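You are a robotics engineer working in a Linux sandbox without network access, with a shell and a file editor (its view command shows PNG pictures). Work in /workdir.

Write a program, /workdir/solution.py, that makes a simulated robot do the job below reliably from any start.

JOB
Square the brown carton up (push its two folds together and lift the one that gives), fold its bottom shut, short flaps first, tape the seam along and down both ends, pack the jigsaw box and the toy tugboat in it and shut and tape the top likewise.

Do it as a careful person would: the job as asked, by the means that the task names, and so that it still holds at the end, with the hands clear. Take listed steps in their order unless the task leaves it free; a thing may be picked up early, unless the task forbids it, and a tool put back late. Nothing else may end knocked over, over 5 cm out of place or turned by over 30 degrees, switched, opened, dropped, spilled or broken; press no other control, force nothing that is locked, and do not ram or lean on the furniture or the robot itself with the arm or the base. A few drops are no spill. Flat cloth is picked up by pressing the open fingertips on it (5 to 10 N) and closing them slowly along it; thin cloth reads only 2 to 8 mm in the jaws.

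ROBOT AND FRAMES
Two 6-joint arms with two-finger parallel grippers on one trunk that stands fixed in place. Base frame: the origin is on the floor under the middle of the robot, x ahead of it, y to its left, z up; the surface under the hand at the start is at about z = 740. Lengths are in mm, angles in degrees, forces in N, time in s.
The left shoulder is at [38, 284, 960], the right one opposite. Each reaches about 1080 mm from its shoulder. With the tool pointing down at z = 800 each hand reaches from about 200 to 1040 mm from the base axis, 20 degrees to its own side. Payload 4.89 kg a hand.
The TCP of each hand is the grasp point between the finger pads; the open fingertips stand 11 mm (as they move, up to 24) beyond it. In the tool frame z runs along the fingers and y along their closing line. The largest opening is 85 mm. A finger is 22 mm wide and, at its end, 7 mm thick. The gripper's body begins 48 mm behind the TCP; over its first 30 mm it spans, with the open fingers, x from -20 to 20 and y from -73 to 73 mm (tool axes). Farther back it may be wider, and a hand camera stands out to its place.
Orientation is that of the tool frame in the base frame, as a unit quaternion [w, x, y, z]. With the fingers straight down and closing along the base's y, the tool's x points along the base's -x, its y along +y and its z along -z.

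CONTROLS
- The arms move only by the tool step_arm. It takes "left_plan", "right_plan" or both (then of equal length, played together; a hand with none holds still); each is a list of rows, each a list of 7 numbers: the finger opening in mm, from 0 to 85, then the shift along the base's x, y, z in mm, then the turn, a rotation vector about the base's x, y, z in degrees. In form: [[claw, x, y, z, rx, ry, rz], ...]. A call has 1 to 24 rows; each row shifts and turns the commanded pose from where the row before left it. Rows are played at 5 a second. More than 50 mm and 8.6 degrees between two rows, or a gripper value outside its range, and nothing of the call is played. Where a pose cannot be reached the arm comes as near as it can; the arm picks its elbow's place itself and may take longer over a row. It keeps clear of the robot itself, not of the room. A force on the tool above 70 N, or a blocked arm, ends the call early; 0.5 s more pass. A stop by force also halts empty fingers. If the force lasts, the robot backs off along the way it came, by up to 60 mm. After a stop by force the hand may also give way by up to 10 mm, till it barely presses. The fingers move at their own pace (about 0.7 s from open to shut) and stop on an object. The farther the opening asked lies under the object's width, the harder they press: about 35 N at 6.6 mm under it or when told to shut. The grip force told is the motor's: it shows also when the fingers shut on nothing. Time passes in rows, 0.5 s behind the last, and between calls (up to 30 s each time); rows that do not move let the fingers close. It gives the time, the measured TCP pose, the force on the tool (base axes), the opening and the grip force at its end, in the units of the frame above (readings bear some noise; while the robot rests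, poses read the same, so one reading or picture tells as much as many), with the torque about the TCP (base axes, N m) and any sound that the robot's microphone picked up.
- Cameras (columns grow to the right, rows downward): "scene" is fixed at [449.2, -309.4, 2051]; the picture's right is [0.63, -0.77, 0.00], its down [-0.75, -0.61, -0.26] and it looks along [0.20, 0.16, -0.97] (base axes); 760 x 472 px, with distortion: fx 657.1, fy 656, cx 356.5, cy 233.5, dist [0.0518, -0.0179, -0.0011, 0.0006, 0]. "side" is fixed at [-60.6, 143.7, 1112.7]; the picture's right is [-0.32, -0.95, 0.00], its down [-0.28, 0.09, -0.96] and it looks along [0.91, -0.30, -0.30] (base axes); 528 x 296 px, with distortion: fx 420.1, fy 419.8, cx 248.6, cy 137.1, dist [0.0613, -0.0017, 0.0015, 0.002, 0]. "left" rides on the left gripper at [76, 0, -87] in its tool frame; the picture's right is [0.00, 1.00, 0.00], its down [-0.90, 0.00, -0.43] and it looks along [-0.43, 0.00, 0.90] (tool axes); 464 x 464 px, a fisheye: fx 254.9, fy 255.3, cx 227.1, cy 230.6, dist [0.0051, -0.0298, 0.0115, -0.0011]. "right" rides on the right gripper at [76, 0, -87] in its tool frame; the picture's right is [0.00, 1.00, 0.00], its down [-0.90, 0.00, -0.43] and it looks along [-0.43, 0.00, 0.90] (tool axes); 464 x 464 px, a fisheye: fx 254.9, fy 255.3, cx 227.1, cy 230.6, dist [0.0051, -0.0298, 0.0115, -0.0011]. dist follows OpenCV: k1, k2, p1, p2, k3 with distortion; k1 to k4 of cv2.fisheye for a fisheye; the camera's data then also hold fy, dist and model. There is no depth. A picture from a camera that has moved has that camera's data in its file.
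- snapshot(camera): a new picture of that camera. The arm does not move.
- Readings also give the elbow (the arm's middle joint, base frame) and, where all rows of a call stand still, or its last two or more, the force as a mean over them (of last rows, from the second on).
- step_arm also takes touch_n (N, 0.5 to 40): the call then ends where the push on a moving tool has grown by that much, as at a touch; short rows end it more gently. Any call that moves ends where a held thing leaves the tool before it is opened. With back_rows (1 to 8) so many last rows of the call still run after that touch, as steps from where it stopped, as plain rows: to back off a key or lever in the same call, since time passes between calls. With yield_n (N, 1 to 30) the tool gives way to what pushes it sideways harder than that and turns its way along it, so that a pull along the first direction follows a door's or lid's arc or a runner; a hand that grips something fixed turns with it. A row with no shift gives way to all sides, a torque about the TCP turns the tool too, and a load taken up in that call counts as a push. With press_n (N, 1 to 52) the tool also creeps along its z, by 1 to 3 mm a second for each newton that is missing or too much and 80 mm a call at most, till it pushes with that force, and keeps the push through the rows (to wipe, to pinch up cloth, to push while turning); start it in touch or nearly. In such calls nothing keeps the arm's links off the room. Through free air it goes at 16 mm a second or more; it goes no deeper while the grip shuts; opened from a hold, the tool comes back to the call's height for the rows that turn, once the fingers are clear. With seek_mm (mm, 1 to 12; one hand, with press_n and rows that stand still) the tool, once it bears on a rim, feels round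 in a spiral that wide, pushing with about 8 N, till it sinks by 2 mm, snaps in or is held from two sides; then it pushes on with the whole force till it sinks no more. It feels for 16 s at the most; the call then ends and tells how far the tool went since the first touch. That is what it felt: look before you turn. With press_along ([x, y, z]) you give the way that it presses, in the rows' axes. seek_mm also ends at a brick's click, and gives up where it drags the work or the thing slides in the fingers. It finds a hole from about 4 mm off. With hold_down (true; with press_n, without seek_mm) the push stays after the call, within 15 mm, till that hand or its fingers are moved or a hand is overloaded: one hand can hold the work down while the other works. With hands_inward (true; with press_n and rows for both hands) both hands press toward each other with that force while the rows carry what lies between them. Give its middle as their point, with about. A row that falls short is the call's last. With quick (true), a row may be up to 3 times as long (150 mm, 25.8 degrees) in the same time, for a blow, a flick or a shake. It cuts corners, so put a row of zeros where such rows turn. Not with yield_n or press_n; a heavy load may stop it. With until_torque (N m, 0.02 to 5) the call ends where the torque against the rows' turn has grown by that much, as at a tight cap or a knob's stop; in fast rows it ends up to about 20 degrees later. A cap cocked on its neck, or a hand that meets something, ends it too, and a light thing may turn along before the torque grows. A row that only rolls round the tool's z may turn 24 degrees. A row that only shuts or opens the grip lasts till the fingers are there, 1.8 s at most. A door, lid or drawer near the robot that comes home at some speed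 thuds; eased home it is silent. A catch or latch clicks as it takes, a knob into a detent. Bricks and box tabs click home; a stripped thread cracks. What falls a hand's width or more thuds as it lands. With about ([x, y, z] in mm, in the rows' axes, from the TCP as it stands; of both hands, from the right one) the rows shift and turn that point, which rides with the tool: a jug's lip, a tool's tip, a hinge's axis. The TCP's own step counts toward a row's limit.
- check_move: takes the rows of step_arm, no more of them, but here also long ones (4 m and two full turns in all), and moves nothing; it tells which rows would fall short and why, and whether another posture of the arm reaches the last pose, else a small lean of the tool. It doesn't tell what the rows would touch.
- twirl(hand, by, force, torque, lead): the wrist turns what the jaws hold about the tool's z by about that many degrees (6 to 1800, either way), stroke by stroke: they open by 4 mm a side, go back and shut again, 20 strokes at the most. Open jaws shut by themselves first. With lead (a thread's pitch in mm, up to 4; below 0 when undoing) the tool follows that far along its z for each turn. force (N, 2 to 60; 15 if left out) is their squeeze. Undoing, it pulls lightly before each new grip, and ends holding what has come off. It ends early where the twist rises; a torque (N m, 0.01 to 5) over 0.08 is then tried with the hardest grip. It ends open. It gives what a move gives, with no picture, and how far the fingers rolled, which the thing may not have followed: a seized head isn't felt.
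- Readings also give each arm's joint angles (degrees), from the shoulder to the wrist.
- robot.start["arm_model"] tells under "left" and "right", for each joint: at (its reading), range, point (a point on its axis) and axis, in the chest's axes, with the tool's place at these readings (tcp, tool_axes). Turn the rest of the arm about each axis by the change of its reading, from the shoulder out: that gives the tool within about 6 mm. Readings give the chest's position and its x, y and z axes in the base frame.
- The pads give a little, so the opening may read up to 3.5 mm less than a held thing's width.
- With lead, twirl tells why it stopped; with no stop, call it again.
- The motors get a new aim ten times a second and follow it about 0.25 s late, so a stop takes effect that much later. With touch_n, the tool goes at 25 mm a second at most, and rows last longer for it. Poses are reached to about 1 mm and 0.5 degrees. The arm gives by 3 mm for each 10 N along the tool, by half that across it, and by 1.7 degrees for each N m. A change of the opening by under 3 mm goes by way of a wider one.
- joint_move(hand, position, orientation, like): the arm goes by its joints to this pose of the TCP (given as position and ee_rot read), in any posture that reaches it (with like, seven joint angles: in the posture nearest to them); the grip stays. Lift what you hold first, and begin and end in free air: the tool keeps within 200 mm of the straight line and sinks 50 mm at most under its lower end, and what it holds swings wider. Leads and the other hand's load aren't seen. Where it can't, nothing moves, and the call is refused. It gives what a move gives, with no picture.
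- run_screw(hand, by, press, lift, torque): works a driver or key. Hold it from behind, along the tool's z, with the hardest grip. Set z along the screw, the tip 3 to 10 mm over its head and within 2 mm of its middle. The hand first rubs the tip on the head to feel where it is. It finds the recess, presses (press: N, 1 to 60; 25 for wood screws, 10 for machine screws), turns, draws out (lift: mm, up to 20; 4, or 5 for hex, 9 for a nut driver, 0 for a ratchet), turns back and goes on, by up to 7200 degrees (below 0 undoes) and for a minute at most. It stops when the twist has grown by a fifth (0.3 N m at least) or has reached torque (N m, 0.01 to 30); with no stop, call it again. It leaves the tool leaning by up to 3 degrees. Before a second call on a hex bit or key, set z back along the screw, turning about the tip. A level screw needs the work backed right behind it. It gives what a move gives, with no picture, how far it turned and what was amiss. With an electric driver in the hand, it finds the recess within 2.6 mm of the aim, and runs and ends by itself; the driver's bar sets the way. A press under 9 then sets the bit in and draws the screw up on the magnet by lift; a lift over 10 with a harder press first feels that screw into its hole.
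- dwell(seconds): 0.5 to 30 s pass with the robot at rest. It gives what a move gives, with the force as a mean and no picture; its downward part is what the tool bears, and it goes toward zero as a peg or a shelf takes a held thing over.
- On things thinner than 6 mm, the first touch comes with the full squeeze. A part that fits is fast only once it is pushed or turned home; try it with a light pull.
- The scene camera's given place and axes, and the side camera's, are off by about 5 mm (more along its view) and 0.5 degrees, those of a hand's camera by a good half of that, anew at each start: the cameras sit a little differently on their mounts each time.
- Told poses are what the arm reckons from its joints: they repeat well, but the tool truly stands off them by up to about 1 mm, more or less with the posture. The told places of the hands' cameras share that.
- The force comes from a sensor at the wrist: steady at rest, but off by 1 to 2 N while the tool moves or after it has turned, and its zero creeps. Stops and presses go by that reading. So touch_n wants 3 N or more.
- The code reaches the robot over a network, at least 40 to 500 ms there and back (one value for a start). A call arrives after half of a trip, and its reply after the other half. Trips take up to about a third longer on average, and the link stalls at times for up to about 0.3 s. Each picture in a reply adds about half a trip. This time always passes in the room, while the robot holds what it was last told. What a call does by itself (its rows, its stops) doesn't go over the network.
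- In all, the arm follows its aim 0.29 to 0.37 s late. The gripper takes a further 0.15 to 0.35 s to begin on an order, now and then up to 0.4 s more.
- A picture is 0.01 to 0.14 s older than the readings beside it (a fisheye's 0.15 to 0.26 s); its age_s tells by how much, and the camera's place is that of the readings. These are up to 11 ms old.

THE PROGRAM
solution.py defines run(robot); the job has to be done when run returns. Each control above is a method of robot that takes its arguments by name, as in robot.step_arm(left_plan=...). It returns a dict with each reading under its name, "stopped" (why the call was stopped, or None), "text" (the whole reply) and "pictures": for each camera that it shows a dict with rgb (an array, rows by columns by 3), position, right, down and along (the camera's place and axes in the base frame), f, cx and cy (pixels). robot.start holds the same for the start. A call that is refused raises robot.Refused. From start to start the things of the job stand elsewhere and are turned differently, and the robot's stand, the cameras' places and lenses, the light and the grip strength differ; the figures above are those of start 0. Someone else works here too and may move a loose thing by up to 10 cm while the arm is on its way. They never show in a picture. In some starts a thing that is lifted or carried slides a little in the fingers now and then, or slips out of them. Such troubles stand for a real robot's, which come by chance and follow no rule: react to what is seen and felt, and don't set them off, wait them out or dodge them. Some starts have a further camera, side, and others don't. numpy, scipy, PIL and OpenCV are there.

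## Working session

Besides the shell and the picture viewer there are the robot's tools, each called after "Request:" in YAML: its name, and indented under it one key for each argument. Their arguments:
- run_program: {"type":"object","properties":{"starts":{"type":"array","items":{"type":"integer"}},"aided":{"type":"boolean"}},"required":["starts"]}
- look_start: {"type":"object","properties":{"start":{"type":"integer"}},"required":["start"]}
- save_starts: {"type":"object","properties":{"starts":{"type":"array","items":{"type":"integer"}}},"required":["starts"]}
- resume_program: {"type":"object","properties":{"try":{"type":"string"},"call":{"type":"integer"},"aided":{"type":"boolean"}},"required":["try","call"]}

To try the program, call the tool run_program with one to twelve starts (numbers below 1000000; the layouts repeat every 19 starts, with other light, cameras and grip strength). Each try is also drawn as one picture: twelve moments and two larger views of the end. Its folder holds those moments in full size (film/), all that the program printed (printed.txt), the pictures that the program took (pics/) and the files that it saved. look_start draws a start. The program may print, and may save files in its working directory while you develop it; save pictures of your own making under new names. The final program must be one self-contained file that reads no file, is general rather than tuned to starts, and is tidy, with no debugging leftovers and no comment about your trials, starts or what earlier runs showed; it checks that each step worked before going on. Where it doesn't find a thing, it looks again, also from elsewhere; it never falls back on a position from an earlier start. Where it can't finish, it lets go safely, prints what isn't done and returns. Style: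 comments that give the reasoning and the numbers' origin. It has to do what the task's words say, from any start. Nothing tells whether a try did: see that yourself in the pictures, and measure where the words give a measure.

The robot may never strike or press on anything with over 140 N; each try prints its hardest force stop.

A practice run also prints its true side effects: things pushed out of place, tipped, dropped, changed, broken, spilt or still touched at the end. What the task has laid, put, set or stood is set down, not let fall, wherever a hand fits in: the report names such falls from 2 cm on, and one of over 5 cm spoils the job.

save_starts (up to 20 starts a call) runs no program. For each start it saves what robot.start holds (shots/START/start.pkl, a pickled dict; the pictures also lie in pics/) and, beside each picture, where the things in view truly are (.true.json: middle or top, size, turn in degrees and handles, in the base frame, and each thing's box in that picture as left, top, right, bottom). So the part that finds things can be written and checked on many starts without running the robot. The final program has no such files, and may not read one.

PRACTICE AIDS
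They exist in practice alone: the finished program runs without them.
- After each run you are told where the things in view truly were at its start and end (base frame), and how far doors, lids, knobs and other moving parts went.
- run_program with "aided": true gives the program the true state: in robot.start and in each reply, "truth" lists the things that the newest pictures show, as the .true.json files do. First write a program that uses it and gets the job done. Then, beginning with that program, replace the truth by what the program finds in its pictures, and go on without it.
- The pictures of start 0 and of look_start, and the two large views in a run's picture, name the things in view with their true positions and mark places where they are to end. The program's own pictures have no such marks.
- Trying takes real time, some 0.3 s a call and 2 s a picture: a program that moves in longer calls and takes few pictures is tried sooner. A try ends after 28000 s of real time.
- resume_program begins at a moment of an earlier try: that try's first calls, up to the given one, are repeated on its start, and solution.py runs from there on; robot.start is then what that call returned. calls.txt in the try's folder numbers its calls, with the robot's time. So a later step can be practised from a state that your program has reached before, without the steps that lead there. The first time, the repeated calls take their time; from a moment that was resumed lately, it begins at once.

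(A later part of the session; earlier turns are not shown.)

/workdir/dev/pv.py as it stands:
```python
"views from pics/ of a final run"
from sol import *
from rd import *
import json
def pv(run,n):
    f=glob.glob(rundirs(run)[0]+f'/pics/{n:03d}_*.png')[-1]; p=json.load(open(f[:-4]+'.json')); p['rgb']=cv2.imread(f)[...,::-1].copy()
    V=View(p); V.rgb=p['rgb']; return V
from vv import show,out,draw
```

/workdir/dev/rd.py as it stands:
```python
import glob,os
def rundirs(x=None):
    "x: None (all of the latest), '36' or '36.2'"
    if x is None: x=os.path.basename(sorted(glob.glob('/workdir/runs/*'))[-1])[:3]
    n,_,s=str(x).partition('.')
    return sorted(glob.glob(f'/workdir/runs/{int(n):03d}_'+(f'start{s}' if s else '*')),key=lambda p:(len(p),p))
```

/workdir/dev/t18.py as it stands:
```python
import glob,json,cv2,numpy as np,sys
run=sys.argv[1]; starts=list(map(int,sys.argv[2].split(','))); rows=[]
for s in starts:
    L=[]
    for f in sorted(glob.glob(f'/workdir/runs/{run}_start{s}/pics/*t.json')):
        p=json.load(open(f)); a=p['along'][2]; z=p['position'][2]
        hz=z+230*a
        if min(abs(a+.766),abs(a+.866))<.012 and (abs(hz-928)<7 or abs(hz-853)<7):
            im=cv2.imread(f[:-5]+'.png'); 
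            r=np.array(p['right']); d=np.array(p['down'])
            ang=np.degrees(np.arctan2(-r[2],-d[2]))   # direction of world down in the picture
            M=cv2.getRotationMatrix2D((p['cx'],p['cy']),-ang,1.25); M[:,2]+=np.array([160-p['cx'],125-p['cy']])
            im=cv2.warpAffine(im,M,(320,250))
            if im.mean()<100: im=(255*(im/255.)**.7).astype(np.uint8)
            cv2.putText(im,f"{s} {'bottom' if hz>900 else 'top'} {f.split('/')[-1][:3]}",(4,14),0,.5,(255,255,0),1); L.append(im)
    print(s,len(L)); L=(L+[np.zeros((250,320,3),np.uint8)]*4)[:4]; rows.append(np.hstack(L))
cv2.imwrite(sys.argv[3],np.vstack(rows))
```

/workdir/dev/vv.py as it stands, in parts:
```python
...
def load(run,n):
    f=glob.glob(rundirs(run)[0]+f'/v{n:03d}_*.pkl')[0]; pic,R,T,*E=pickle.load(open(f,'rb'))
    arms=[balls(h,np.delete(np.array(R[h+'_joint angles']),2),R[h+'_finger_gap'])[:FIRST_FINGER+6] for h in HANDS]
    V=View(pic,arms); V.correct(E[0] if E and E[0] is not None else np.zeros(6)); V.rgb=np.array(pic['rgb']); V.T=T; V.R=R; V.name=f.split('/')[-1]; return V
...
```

```bash
cd /workdir/dev; grep -n "def looking" -A14 ../src/*.py | cut -c1-170; python - <<'E'
import glob,json,numpy as np
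for f in sorted(glob.glob('/workdir/runs/053_start112/pics/*t.json'))[14:]:
    p=json.load(open(f)); print(f.split('/')[-1],np.round(p['position']),np.round(p['along'],2))
E
```

```text
../src/p3_poses.py:297:def looking(target, eye, roll):
../src/p3_poses.py-298-    """The pose that has the hand's camera at eye, looking at target, its picture's top toward roll.
../src/p3_poses.py-299-
../src/p3_poses.py-300-    The camera is tipped 25.5 degrees toward the fingers, which fill the picture's bottom third, so
../src/p3_poses.py-301-    the target is put 12 degrees above the middle.
../src/p3_poses.py-302-    """
../src/p3_poses.py-303-    sight = frame(target - eye, roll)
../src/p3_poses.py-304-    R = rot(sight[:, 1], 25.5 - 12) @ sight
../src/p3_poses.py-305-    return Aim(eye - R @ HAND_CAMERA, R, 85)
../src/p3_poses.py-306-
../src/p3_poses.py-307-
../src/p3_poses.py-308-# ---------------------------------------------------------------- choosing where and how to work
../src/p3_poses.py-309-
../src/p3_poses.py-310-class Planner:
../src/p3_poses.py-311-    """Picks, for each step, the way of doing it that leaves the arms most room."""
066_right.json [ 828. -321.  948.] [-0.27  0.54 -0.79]
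069_left.json [559. 222. 849.] [ 0.25 -0.51 -0.82]
070_right.json [ 827. -322.  844.] [-0.27  0.54 -0.79]
095_left.json [ 599.   50. 1138.] [ 0.04 -0.03 -1.  ]
100_left.json [556. 245. 973.] [ 0.66 -0.69 -0.29]
101_right.json [ 704. -291.  970.] [ 0.21  0.94 -0.29]
123_right.json [ 600.  -55. 1213.] [ 0.04  0.03 -1.  ]
125_right.json [ 601.  -56. 1213.] [ 0.04  0.03 -1.  ]
129_left.json [ 557.   75. 1156.] [ 0.42  0.09 -0.9 ]
130_right.json [ 623. -136. 1157.] [ 0.42  0.09 -0.9 ]
146_right.json [ 632.  -87. 1213.] [ 0.04  0.24 -0.97]
149_left.json [ 451.   -3. 1128.] [ 0.59 -0.1  -0.8 ]
150_right.json [ 894.  -84. 1157.] [-0.33  0.06 -0.94]
160_left.json [ 742.  196. 1098.] [-0.14 -0.76 -0.64]
161_right.json [ 653. -291. 1098.] [ 0.14  0.76 -0.63]
173_left.json [ 519.  -16. 1118.] [ 0.7  -0.13 -0.7 ]
182_right.json [ 902. -415.  985.] [ 0.11  0.31 -0.95]
185_right.json [ 925. -364.  887.] [ 0.13  0.3  -0.94]
191_right.json [ 822. -189. 1165.] [ 0.21  0.92 -0.32]
235_right.json [ 898. -423.  986.] [ 0.14  0.31 -0.94]
246_left.json [ 463.   -7. 1103.] [ 0.51  0.03 -0.86]
250_left.json [ 699.  198. 1014.] [ 0.36 -0.92 -0.16]
251_right.json [ 614. -281. 1012.] [ 0.65  0.75 -0.15]
270_right.json [ 630.  -86. 1189.] [ 0.05  0.23 -0.97]
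274_left.json [700. 196. 998.] [ 0.34 -0.92 -0.17]
275_right.json [ 612. -281.  997.] [ 0.66  0.73 -0.16]
293_right.json [ 630.  -89. 1161.] [ 0.04  0.24 -0.97]
297_left.json [ 725.  100. 1096.] [-0.14 -0.76 -0.63]
298_right.json [ 668. -203. 1096.] [ 0.14  0.76 -0.64]
308_left.json [651. 294. 991.] [-0.13 -0.15 -0.98]
311_left.json [660. 308. 869.] [-0.13 -0.16 -0.98]
318_left.json [ 730.   -4. 1111.] [-0.03 -0.2  -0.98]
325_left.json [ 730.   -4. 1112.] [-0.04 -0.19 -0.98]
329_left.json [349.  51. 990.] [ 0.18 -0.08 -0.98]
333_left.json [327.  54. 868.] [ 0.19 -0.07 -0.98]
338_left.json [ 660.    9. 1112.] [-0.04 -0.2  -0.98]
345_left.json [ 659.    9. 1111.] [-0.04 -0.2  -0.98]
351_left.json [ 452.   -6. 1057.] [ 0.57 -0.11 -0.82]
352_right.json [ 910.  -92. 1074.] [-0.43  0.08 -0.9 ]
362_left.json [743. 206. 998.] [-0.14 -0.76 -0.64]
363_right.json [ 646. -308.  998.] [ 0.15  0.76 -0.64]
374_left.json [ 518.  -16. 1044.] [ 0.7  -0.14 -0.7 ]
382_right.json [ 900. -424.  985.] [ 0.13  0.31 -0.94]
385_right.json [ 924. -366.  886.] [ 0.13  0.31 -0.94]
390_right.json [ 818. -196. 1090.] [ 0.23  0.92 -0.33]
430_right.json [ 898. -424.  984.] [ 0.14  0.31 -0.94]
436_right.json [ 895.  -90. 1052.] [-0.64 -0.01 -0.77]
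446_left.json [ 460.   -6. 1030.] [ 0.51  0.02 -0.86]
```

```bash
cd /workdir/dev; python - <<'E'
s=open('t18.py').read()
s=s.replace("a=p['along'][2];","a=.978*p['along'][2]-.208*p['down'][2];").replace("(p['cx'],p['cy']),-ang","(p['cx'],p['cy']-54),-ang").replace("125-p['cy']]","125-p['cy']+54]")
open('t18.py','w').write(s)
E
python t18.py 053 112,113,114,115,116 ../pics/a.png; python t18.py 053 117,118,119,120,121 ../pics/b.png
```

```text
112 3
113 3
114 3
115 3
116 3
117 4
118 3
119 4
120 3
121 4
```

View /workdir/pics/a.png

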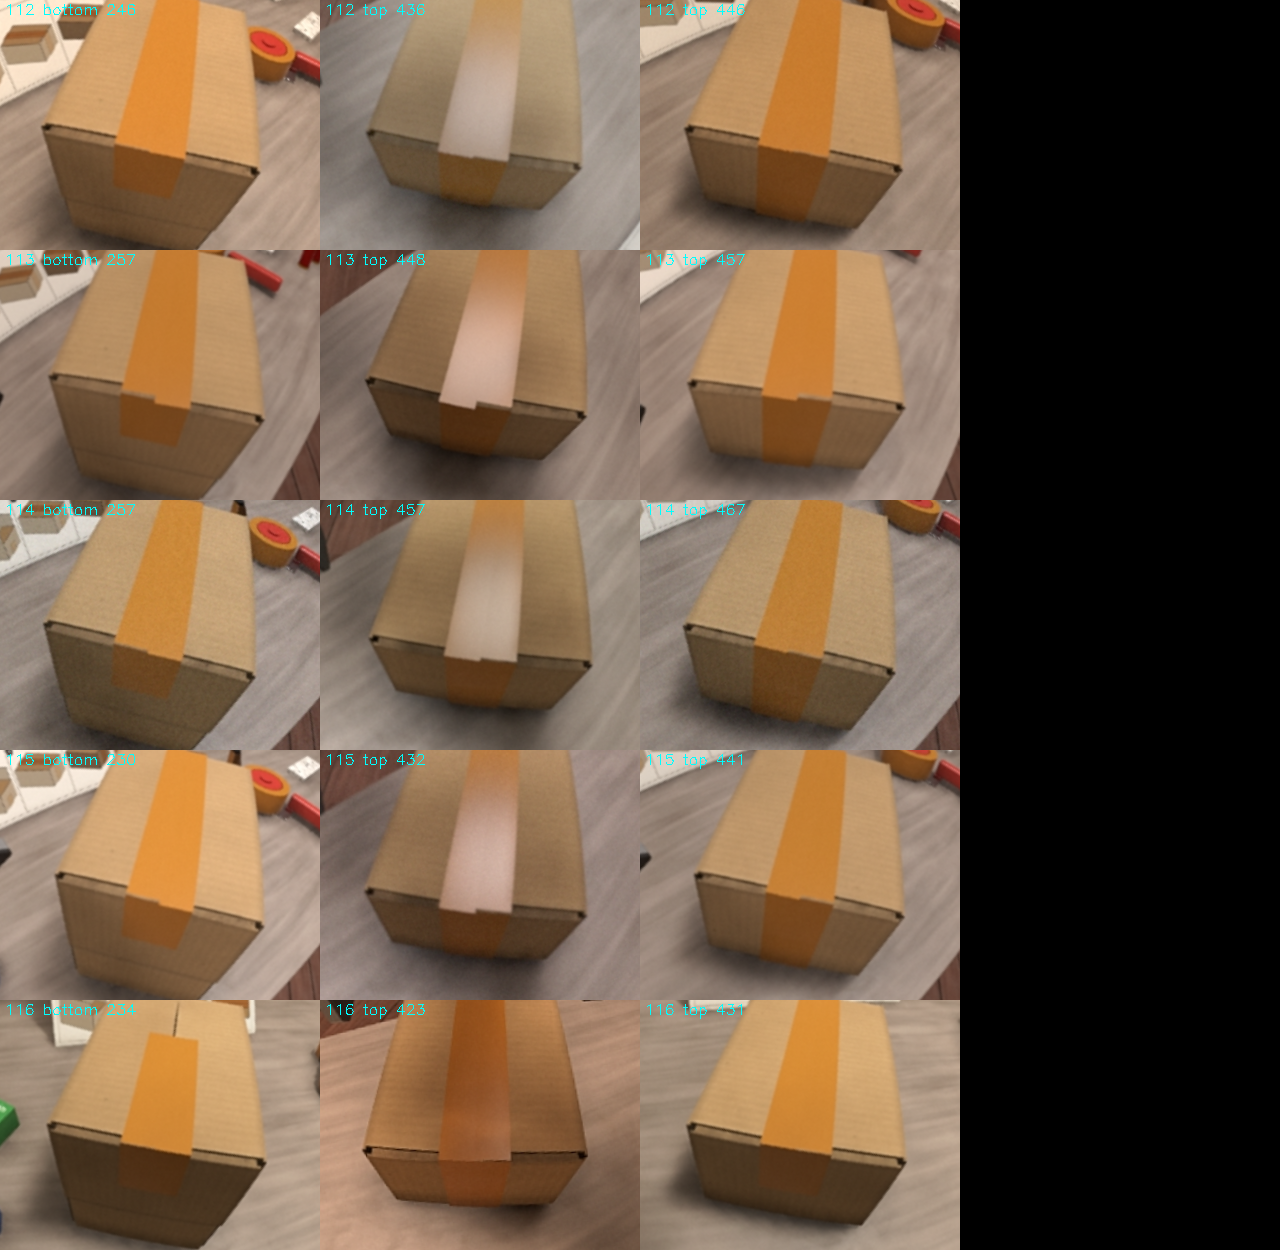

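View /workdir/pics/b.png

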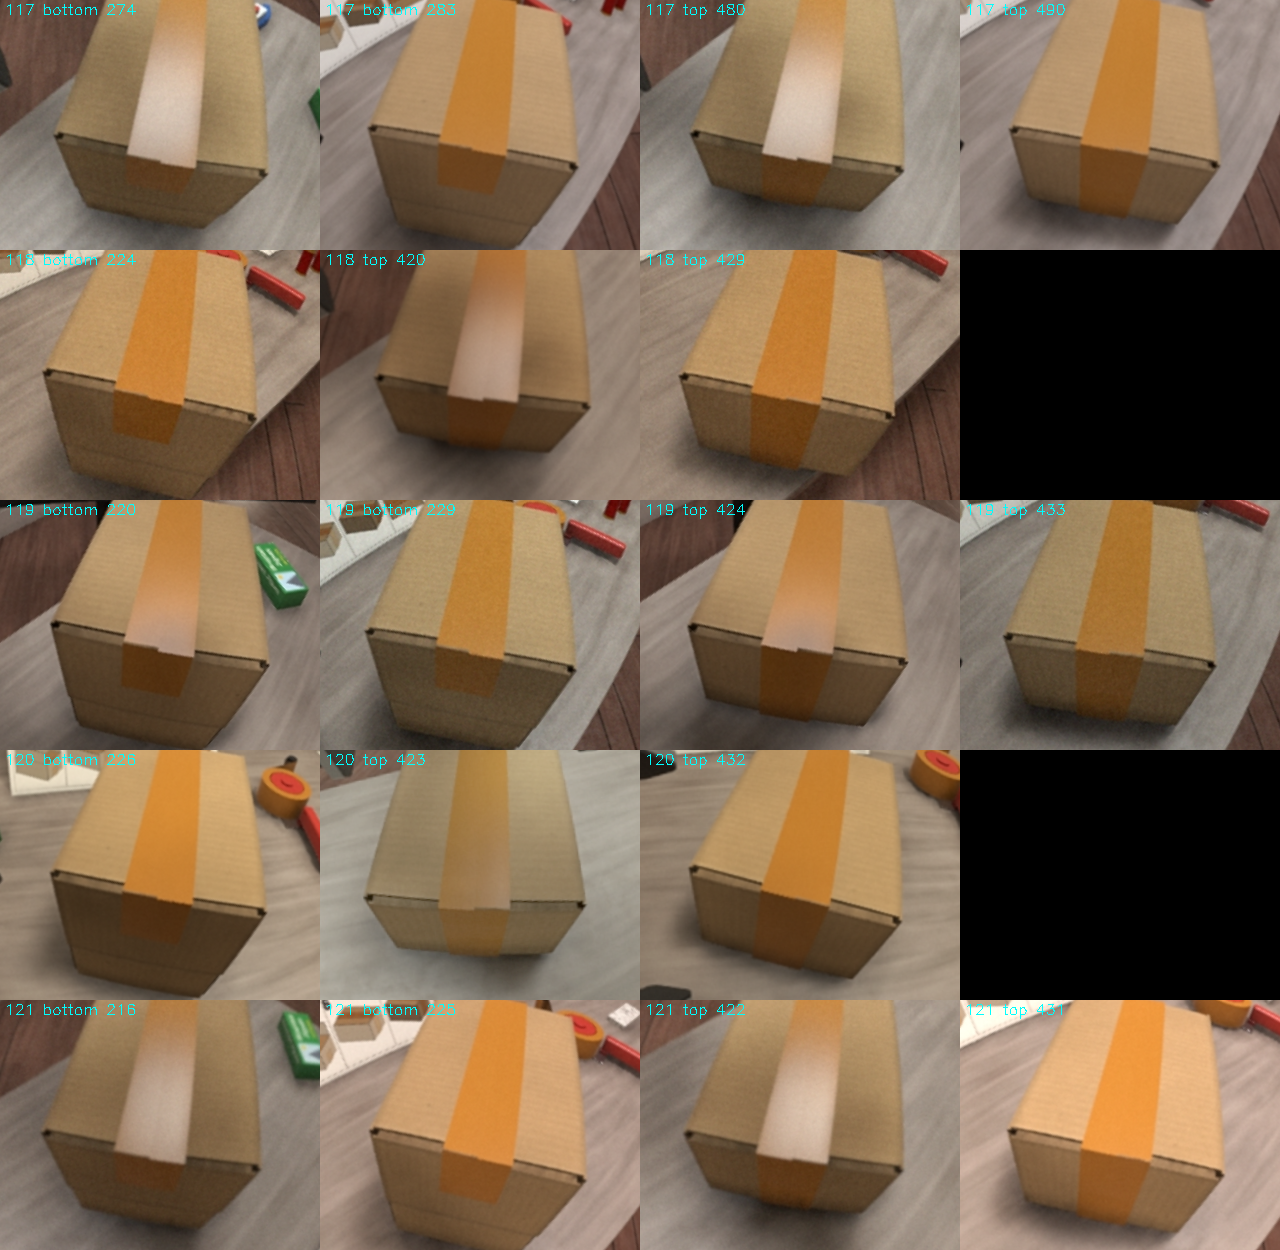

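```bash
cd /workdir/dev; cat > t19.py <<'E'
import glob,json,cv2,numpy as np,sys
R=[]
for s in range(112,122):
    fs=sorted(glob.glob(f'/workdir/runs/053_start{s}/pics/*t.json')); k=None
    for i,f in enumerate(fs):
        p=json.load(open(f)); a=.978*p['along'][2]-.208*p['down'][2]; hz=p['position'][2]+230*a
        if min(abs(a+.766),abs(a+.866))<.012 and abs(hz-928)<7: k=i
    L=[]
    for f in fs[k:k+1]+fs[k+3:k+4]:
        im=cv2.imread(f[:-5]+'.png')[20:320,70:390]
        if im.mean()<100: im=(255*(im/255.)**.7).astype(np.uint8)
        im=im.copy(); cv2.putText(im,f"{s} {f.split('/')[-1][:3]}",(4,14),0,.5,(255,255,0),1); L.append(im)
    R.append(np.hstack(L))
cv2.imwrite('../pics/a.png',np.vstack([np.hstack(R[i:i+2]) for i in range(0,10,2)]))
E
python t19.py; ls ../runs/053_start116/pics/*.png | xargs -n1 basename | tr '\n' ' '; sed -n 150,205p ../runs/053_start116/calls.txt | cut -c1-260
```

```text
000_left.png 000_right.png 000_scene.png 000_side.png 005_scene.png 006_scene.png 010_right.png 020_left.png 024_left.png 035_right.png 039_right.png 045_left.png 046_right.png 049_left.png 050_right.png 078_right.png 083_left.png 084_right.png 106_right.png 108_right.png 113_left.png 114_right.png 133_right.png 139_left.png 140_right.png 151_left.png 152_right.png 164_left.png 173_right.png 176_right.png 183_right.png 224_right.png 234_left.png 238_left.png 239_right.png 258_right.png 263_left.png 264_right.png 283_right.png 287_left.png 288_right.png 297_left.png 300_left.png 306_left.png 314_left.png 317_left.png 320_left.png 326_left.png 334_left.png 337_left.png 338_right.png 348_left.png 349_right.png 360_left.png 368_right.png 371_right.png 378_right.png 417_right.png 423_right.png 431_left.png 150 538.4 s step_arm
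151 543.9 s step_arm
152 547.5 s step_arm
153 549.7 s step_arm
154 552.7 s step_arm
155 554.1 s step_arm
156 555.0 s step_arm
157 556.4 s step_arm
158 562.0 s step_arm
159 563.1 s step_arm
160 564.2 s dwell
161 565.4 s step_arm
162 567.6 s step_arm
163 570.7 s step_arm
164 572.0 s step_arm
165 575.0 s step_arm
166 578.0 s step_arm
167 581.6 s step_arm
168 587.1 s step_arm
169 588.1 s step_arm
170 590.9 s step_arm
171 593.1 s step_arm
172 595.4 s step_arm
173 599.3 s step_arm
174 602.0 s step_arm
175 608.5 s step_arm
176 614.1 s step_arm
177 619.7 s step_arm
178 621.6 s step_arm
179 625.2 s step_arm
180 626.7 s step_arm
181 628.3 s step_arm
182 630.1 s step_arm
183 630.2 s snapshot
184 636.0 s step_arm
185 641.2 s step_arm
186 646.9 s step_arm
187 652.4 s step_arm
188 657.2 s step_arm
189 662.8 s step_arm
190 668.4 s step_arm
191 673.2 s step_arm
192 673.3 s snapshot
193 679.0 s step_arm
194 684.7 s step_arm
195 684.8 s snapshot
196 685.0 s snapshot
197 691.8 s step_arm
198 693.1 s step_arm
199 694.3 s dwell
200 696.4 s step_arm
201 698.0 s step_arm
202 701.8 s step_arm
203 703.4 s step_arm
204 704.9 s step_arm
205 706.1 s step_arm
```

View /workdir/pics/a.png

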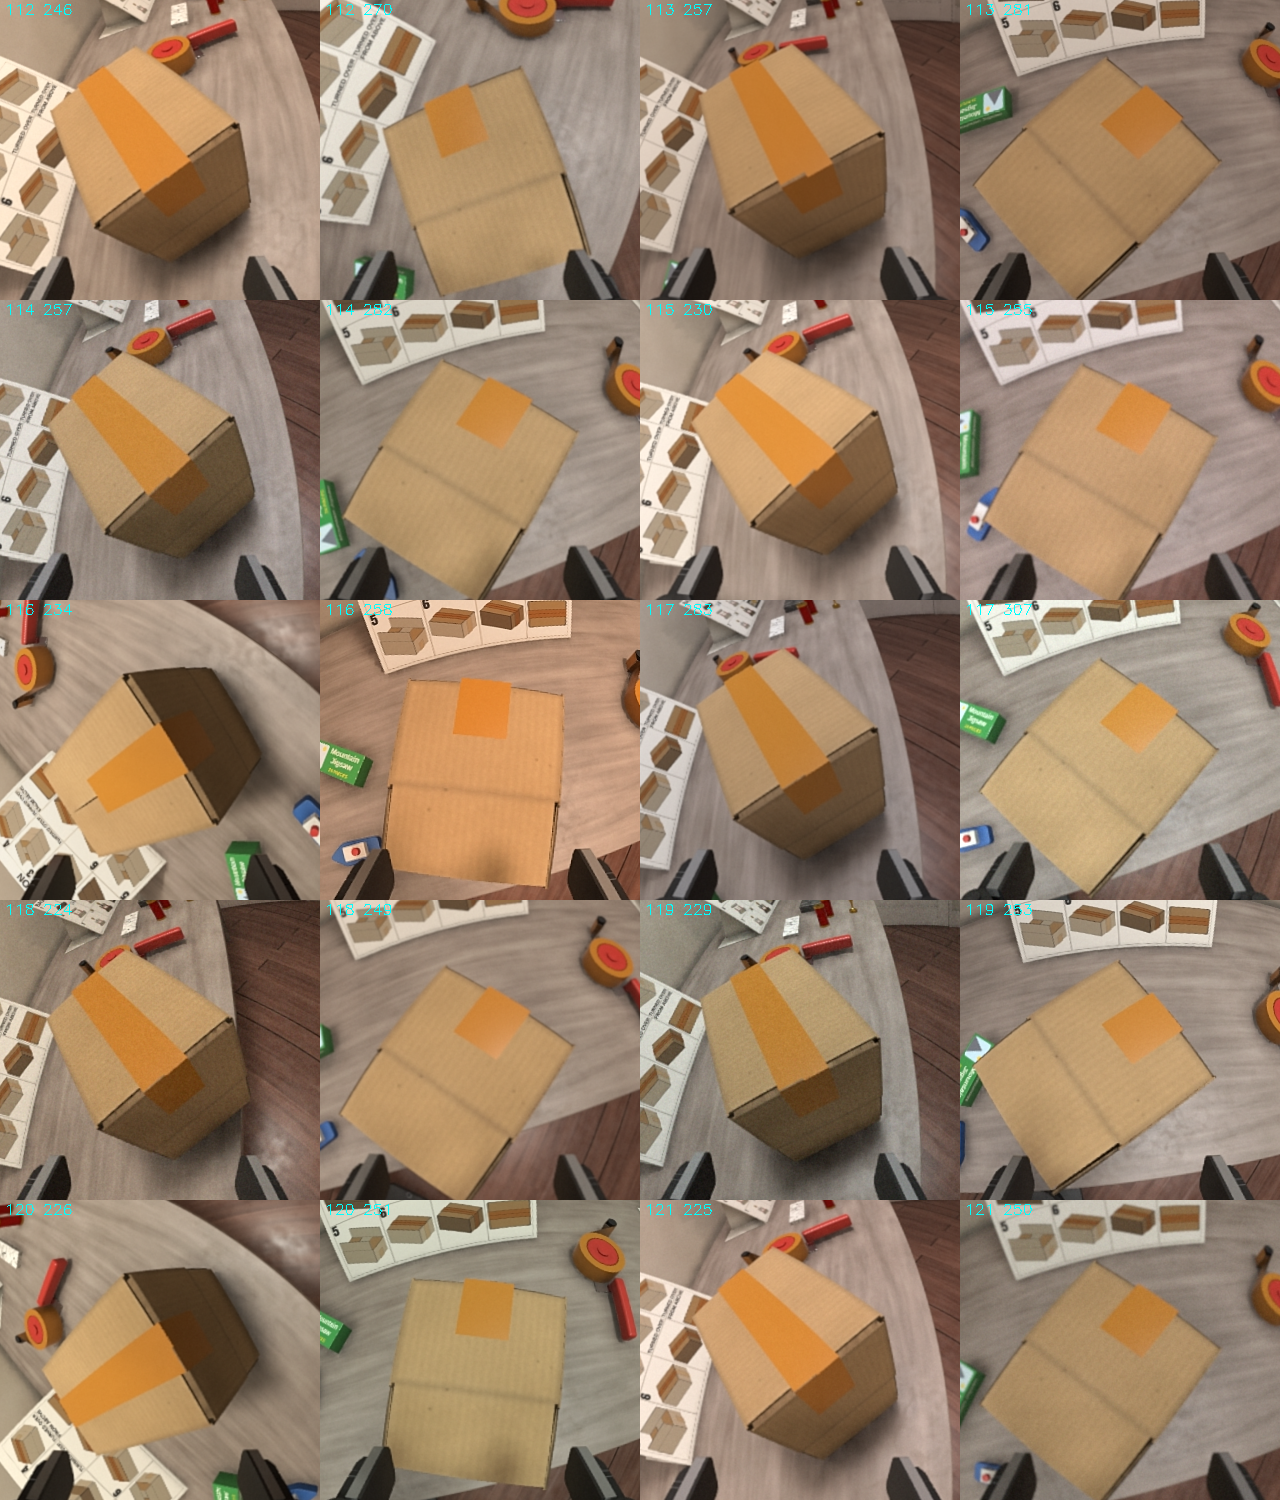

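```bash
cd /workdir; grep -n "^END\|^TAIL\|^HAND_OVER\|^ROLLER_RADIUS\|^GUN_GRIP" -A1 src/*.py | cut -c1-200; grep -n "^def rolling" -A14 src/p3_poses.py | cut -c1-160; sed -n 718,782p src/p5_job.py
```

```text
src/p3_poses.py:153:GUN_GRIP = Aim(np.array([-50.0, -17.0, 2.0]), frame(np.array([1.0, 0, -1]), np.array([1.0, 0, 0])), 55)
src/p3_poses.py-154-GUN_BALLS = np.array([(*GUN_HUB, 58), (100, -35, 0, 26), (*GUN_ROLLER, 16), (-100, -17, 0, 18), (-138, -17, 0, 18)])
--
src/p3_poses.py:156:ROLLER_RADIUS = 12.0
src/p3_poses.py-157-
--
src/p3_poses.py:179:END = HALF_LONG + BOARD / 2 + ROLLER_RADIUS     # u of the roller's middle on an end wall
src/p3_poses.py:180:TAIL = 53.0                                     # how far down each end the tape goes
src/p3_poses.py:181:HAND_OVER = 60.0                                # u of the roller when the left hand changes place
src/p3_poses.py-182-
174:def rolling(box, hinge, u, height, pitch):
175-    """The roller's middle at u along the seam and at height over the shut flaps."""
176-    return holding_gun(box, box.at(u, 0, hinge + 2 + height), pitch)
177-
178-
179-END = HALF_LONG + BOARD / 2 + ROLLER_RADIUS     # u of the roller's middle on an end wall
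180-TAIL = 53.0                                     # how far down each end the tape goes
181-HAND_OVER = 60.0                                # u of the roller when the left hand changes place
182-
183-Clamp = namedtuple('Clamp', 'long left_side first last')
184-
185-
186-def clamping(box, middle, clamp, pitch, extra):
187-    """Fingertips on two opposite walls, extra mm off them, pitched about the line between them."""
188-    axis, half = (box.v, HALF_WIDE) if clamp.long else (box.u, HALF_LONG)
            raise Failed(f"the {name} doesn't show in the carton")

    # ------------------------------------------------------------ the whole

    def let_go(self):
        """After a failure: put down whatever is held, and take the hands up and away."""
        arms = self.arms
        arms.give_up_aims()
        for hand in [hand for hand in self.taken if arms.pose(hand).gap < 10]:
            name, _ = self.taken.pop(hand)
            print(f'The {name} has slipped from the fingers.')
            del arms.loads[hand]
            self.homes.setdefault(name, self.places[name])
            self.note(name, self.places[name])
            self.measured.discard(name)
        if self.clamped or set(arms.loads) - set(self.taken):       # the carton
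            arms.loads = {}
            drop = np.clip(min(arms.aims[hand].p[2] for hand in HANDS) - TABLE - 25, 0, 80)
            arms.nudge({hand: UP * -drop for hand in HANDS}, stride=5, touch=4)
            if self.clamped:
                across = unit((arms.aims['left'].p - arms.aims['right'].p) * [1, 1, 0])
                arms.nudge({'left': across * 25, 'right': across * -25}, stride=5)
        self.clamped = self.holding_down = False
        self.measured.discard('carton')
        steps = [{}, {}]
        for hand, aim in arms.aims.items():
            if hand not in self.taken:
                steps[0][hand] = aim.opened(aim.gap or min(85, arms.pose(hand).gap + 20))
                steps[1][hand] = steps[0][hand].back(np.clip(TABLE + 300 - aim.p[2], 0, 90))
            elif self.taken[hand][0] == 'gun':      # away from the carton first, which parts the tape
                roller = aim.p + aim.R @ ((GUN_ROLLER - GUN_GRIP.p) @ GUN_GRIP.R)
                steps[0][hand] = aim.plus(40 * unit(roller - self.places['carton'].at(z=TABLE + 60)))
                steps[1][hand] = steps[0][hand].plus(UP * 40)
            elif self.room.gap(aim.p[None], ignore=set(self.room.blocks) - {'carton'}) < 40:
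                steps[1][hand] = aim.plus(UP * max(0, TABLE + 290 - aim.p[2]))
        for step in filter(None, steps):
            arms.move(step, stride=15)
        for hand in list(self.taken):
            self.put_back(hand)
        arms.park(*HANDS)

    def attempt(self, name, step):
        """Do a step, starting it anew if it fails. False if it can't be done."""
        for tried in range(TRIES):
            self.again = tried > 0
            try:
                step()
                return True
            except Failed as failure:
                print(f'Trouble while trying to {name}: {failure}.')
            for _ in range(2):
                try:
                    self.let_go()
                    break
                except Failed as failure:
                    print(f'Trouble while letting go: {failure}.')
        return False

    def work(self):
        steps = self.steps()
        for done, (name, step) in enumerate(steps):
            if not self.attempt(name, step):
                print('Not done: ' + '; '.join(name for name, _ in steps[done:]) + '.')
                return
        print('The carton is packed and taped.')
```

```bash
cd /workdir; grep -n -i "heard\|roller\|snap" dev/hook.py dev/mk.py src/p4_arms.py | cut -c1-220; grep -i -c "snap" runs/048_*/log.txt; awk '/== 7/,/== 8/' runs/048_start*2/log.txt | head -60 | cut -c1-200; sed -n 1,110p src/p4_arms.py; cat dev/mk.py
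```

```text
dev/hook.py:15:            if k=='snapshot':
dev/hook.py:17:            elif odd and odd!=['heard: rip'] and not(kw.get('touch_n') and len(odd)==1 and 'touch' in odd[0] and _os.environ.get('x','1')=='0'): log(f'   !{s.n}',' | '.join(odd).replace('; the commanded po
dev/hook.py:108:_wrap(Roller,'go',lambda s,r,*a,**k: _RL.append(f'{a[-1][0]:.0f},{a[-1][1]:.0f}:{r[0]:.1f},{r[1]:.1f}'+('' if not s.error.any() else f'e{s.error[0]:.0f},{s.error[1]:.0f}')))
dev/hook.py:120:        if _RL: log('  roller',' '.join(_RL)); _RL.clear()
dev/hook.py:130:                if _RL: log('  roller',' '.join(_RL)); _RL.clear()
src/p4_arms.py:48:        picture = self._call('snapshot', camera=camera)['pictures'][camera]
runs/048_start20/log.txt:2
runs/048_start43/log.txt:2
runs/048_start46/log.txt:2
runs/048_start54/log.txt:0
runs/048_start57/log.txt:3
runs/048_start6/log.txt:3
runs/048_start60/log.txt:2
runs/048_start61/log.txt:3
runs/048_start64/log.txt:2
runs/048_start67/log.txt:3
runs/048_start70/log.txt:2
runs/048_start74/log.txt:2


# ---------------------------------------------------------------- moving the arms

# Out of the scene camera's way and high over everything on the table.
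PARKED = {'left': Aim(np.array([400.0, 400.0, 1130.0]), frame(-UP, heading(180)), 85),
          'right': Aim(np.array([380.0, -560.0, 1130.0]), frame(-UP, heading(180)), 85)}


def turn_between(first, second):
    return Rotation.from_matrix(second @ first.T).as_rotvec(degrees=True)


class Arms:
    """The robot's two arms: absolute moves, collision-free travel, forces and pictures."""

    def __init__(self, robot, room):
        self.robot, self.room = robot, room
        self.reading = robot.start
        self.aims = {hand: self.pose(hand) for hand in HANDS}   # where the hands are meant to be
        self.told = dict(self.aims)                             # what the robot's next rows start from
        self.loads = {}     # for each hand that holds something, that thing as balls
        self.camera_errors = {}
        self.random = np.random.RandomState(0)

    def pose(self, hand):
        w, x, y, z = self.reading[hand + '_ee_rot']
        return Aim(np.array(self.reading[hand + '_position'], float), Rotation.from_quat([x, y, z, w]).as_matrix(),
                   float(np.clip(self.reading[hand + '_finger_gap'], 0, 85)))

    def force(self, hand):
        return np.array(self.reading[hand + '_wrist_force'], float)

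    def joints(self, hand):
        return np.delete(np.array(self.reading[hand + '_joint angles'], float), 2)  # the third isn't there

    def balls(self, hand, q=None, gap=None):
        return balls(hand, self.joints(hand) if q is None else q, self.pose(hand).gap if gap is None else gap,
                     self.loads.get(hand, NO_LOAD))

    def _call(self, control, **arguments):
        try:
            return getattr(self.robot, control)(**arguments)
        except self.robot.Refused as refusal:
            raise Failed(f'the robot refused a call ({refusal})') from None

    def view(self, camera):
        picture = self._call('snapshot', camera=camera)['pictures'][camera]
        view = View(picture, [self.balls(hand)[:FIRST_FINGER + 6] for hand in HANDS])
        view.correct(self.camera_errors.get(camera, np.zeros(6)))
        return view

    def wait(self, seconds):
        self.reading = self._call('dwell', seconds=seconds)

    def _rows(self, steps, stride):
        """Cut steps into the ends of rows, for every hand that has to move."""
        displaced = [hand for hand in HANDS if self.told[hand] is not self.aims[hand]]
        here = {hand: self.told[hand] for hand in HANDS if hand in displaced or any(hand in step for step in steps)}
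        rows = []
        for step in steps:
            goal = {hand: step.get(hand, self.aims[hand]) for hand in here}
            self.aims.update(goal)
            turns = {hand: turn_between(here[hand].R, goal[hand].R) for hand in here}
            count = int(np.ceil(max(max(norm(goal[hand].p - here[hand].p) / stride, norm(turns[hand]) / 8, 1e-6)
                                    for hand in here)))
            for k in np.arange(1, count) / count:
                rows.append({hand: Aim(here[hand].p + k * (goal[hand].p - here[hand].p),
                                       Rotation.from_rotvec(k * turns[hand], degrees=True).as_matrix() @ here[hand].R,
                                       goal[hand].gap) for hand in here})
            rows.append(goal)
            here = goal
        return rows

    def move(self, *steps, stride=45.0, touch=None, settle=0):
        """Go through the steps in straight lines, stride mm a row.

        With touch, stop where a hand meets that force, and tell whether one did. settle adds still
        rows, after which the forces read true and a picture is sharp.
        """
        rows = self._rows(steps, stride)
        rows += rows[-1:] * settle
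        for _ in range(len(rows) // 24 + 6):
            if not rows:
                return False
            chunk, rows = rows[:24], rows[24:]
            ends = {hand: [self.told[hand]] + [row[hand] for row in chunk] for hand in chunk[0]}
            plans = {hand + '_plan': [[float(b.gap), *map(float, b.p - a.p), *map(float, turn_between(a.R, b.R))]
                                      for a, b in zip(line, line[1:])] for hand, line in ends.items()}
            self.reading = self._call('step_arm', **plans, **({'touch_n': touch} if touch else {}))
            self.told.update(chunk[-1])
            text = self.reading['text']
            if not self.reading['stopped'] and not re.search('short by|out of reach', text):
                continue
            # A stop makes the robot forget both hands' aims, and with them any pressing.
            for hand in HANDS if self.reading['stopped'] else chunk[0]:
                self.told[hand] = self.pose(hand)._replace(gap=self.told[hand].gap)
            stop = re.search(r'stopped in row (\d+) \((\w+) hand\): ([^;\n]*)', text)
            row, stopper, why = (min(int(stop[1]), len(chunk)), stop[2], stop[3]) if stop else (0, None, '')
            if 'held thing left' in why and stopper not in self.loads:
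                # This is also told when open fingers merely stop pressing on something: go on.
                rows = self._rows(chunk[row - 1:] + rows, max(stride, 20) * 1.05)
                continue
            self.aims.update({hand: self.told[hand] for hand in HANDS if any(hand in step for step in steps)})
            if 'held thing left' in why:
                raise Failed(f'the {stopper} hand lost what it held')
            if 'as much as was asked' in why:
                return True
            raise Failed('an arm was stopped: ' + (why or 'it would not go all the way'))
        if rows:
#!/usr/bin/env python3
"mk.py [last=N] [run step] : dev build of solution.py; with run+step resumes from that checkpoint"
import sys,glob,base64,pickle,os
sys.path.insert(0,'/workdir/dev'); from rd import *
a=sys.argv[1:]; last=None; wd=2400
for x in list(a):
    if x.startswith('last='): last=int(x[5:]); a.remove(x)
    if x.startswith('wd='): wd=int(x[3:]); a.remove(x)
res=None; trace=[]; soft='soft' in a
if soft: a.remove('soft')
for x in list(a):
    if x.startswith('trace='): trace=x[6:].split(','); a.remove(x)
if a:
    run=rundirs(a[0])[0]; b=open(f'{run}/ck{a[1]}.pkl','rb').read(); res=base64.b64encode(b).decode(); print('resume',os.path.basename(run),'call',pickle.loads(b)['n'])
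open('/workdir/dev/cfg.py','w').write(f'LENIENT={soft}\nWATCHDOG={wd}\nLAST={last}\nTRACE={trace}\nRESUME={res!r}\n')
os.system('/workdir/dev/build.py cfg.py hook.py')awk: fatal: cannot open file `runs/048_start*2/log.txt' for reading: No such file or directory
```

```bash
cd /workdir; for s in 116 120 121; do grep -n "" runs/053_start$s/calls.txt | awk -F'[: ]' '{printf "%s:%.1f%s ", $2, $3-p, ($5=="step_arm"?"":"("$5")"); p=$3}' | tr ' ' '\n' | awk -F: '$1>=140 && $1<=192' | tr '\n' ' '; echo; echo; done; cd dev; python - <<'E'
from pv import *
V=pv('53.116',234); W=pv('53.116',224)
im=cv2.resize(V.rgb[40:300,40:340],None,fx=2.4,fy=2.4,interpolation=cv2.INTER_CUBIC)
im2=cv2.resize(pv('53.116',238).rgb,(624,624)); im3=cv2.resize(pv('53.116',239).rgb,(624,624))
cv2.imwrite('../pics/a.png',np.hstack([im,im2,im3])[...,::-1])
E
```

```text
140:2.4 141:1.7 142:5.8 143:5.6 144:3.2 145:0.1(snapshot) 146:1.7 147:1.1(dwell) 148:2.7 149:1.4 150:2.7 151:5.5 152:3.6 153:2.2 154:3.0 155:1.4 156:0.9 157:1.4 158:5.6 159:1.1 160:1.1(dwell) 161:1.2 162:2.2 163:3.1 164:1.3 165:3.0 166:3.0 167:3.6 168:5.5 169:1.0 170:2.8 171:2.2 172:2.3 173:3.9 174:2.7 175:6.5 176:5.6 177:5.6 178:1.9 179:3.6 180:1.5 181:1.6 182:1.8 183:0.1(snapshot) 184:5.8 185:5.2 186:5.7 187:5.5 188:4.8 189:5.6 190:5.6 191:4.8 192:0.1(snapshot) 

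140:1.2(dwell) 141:2.9 142:1.7 143:2.7 144:5.7 145:3.8 146:2.3 147:3.1 148:1.7 149:1.1 150:1.5 151:5.7 152:1.4 153:1.3(dwell) 154:1.3 155:2.3 156:3.1 157:3.1 158:3.1 159:3.7 160:5.7 161:1.2 162:2.9 163:2.3 164:1.5 165:2.5 166:4.0 167:2.8 168:5.7 169:5.7 170:5.7 171:4.5 172:3.8 173:1.9 174:1.8 175:1.9 176:0.2(snapshot) 177:6.2 178:5.1 179:5.7 180:5.8 181:5.6 182:1.9 183:5.8 184:5.7 185:4.7 186:0.2(snapshot) 187:6.0 188:5.8 189:1.1 190:0.3(snapshot) 191:0.4(snapshot) 192:7.2 

140:3.6 141:2.1 142:1.6 143:3.0 144:1.5 145:1.2 146:2.3 147:5.6 148:2.6 149:1.2(dwell) 150:2.0 151:2.2 152:3.0 153:3.0 154:3.0 155:3.6 156:5.6 157:1.0 158:2.8 159:2.2 160:2.4 161:2.9 162:1.8 163:5.8 164:5.6 165:5.6 166:4.2 167:3.6 168:1.8 169:1.6 170:1.8 171:0.1(snapshot) 172:6.1 173:5.6 174:2.0 175:5.6 176:4.2 177:0.2(snapshot) 178:5.7 179:5.6 180:5.6 181:5.0 182:5.6 183:5.6 184:5.4 185:0.2(snapshot) 186:5.8 187:5.6 188:2.6 189:0.1(snapshot) 190:0.3(snapshot) 191:6.9 192:1.4 
```

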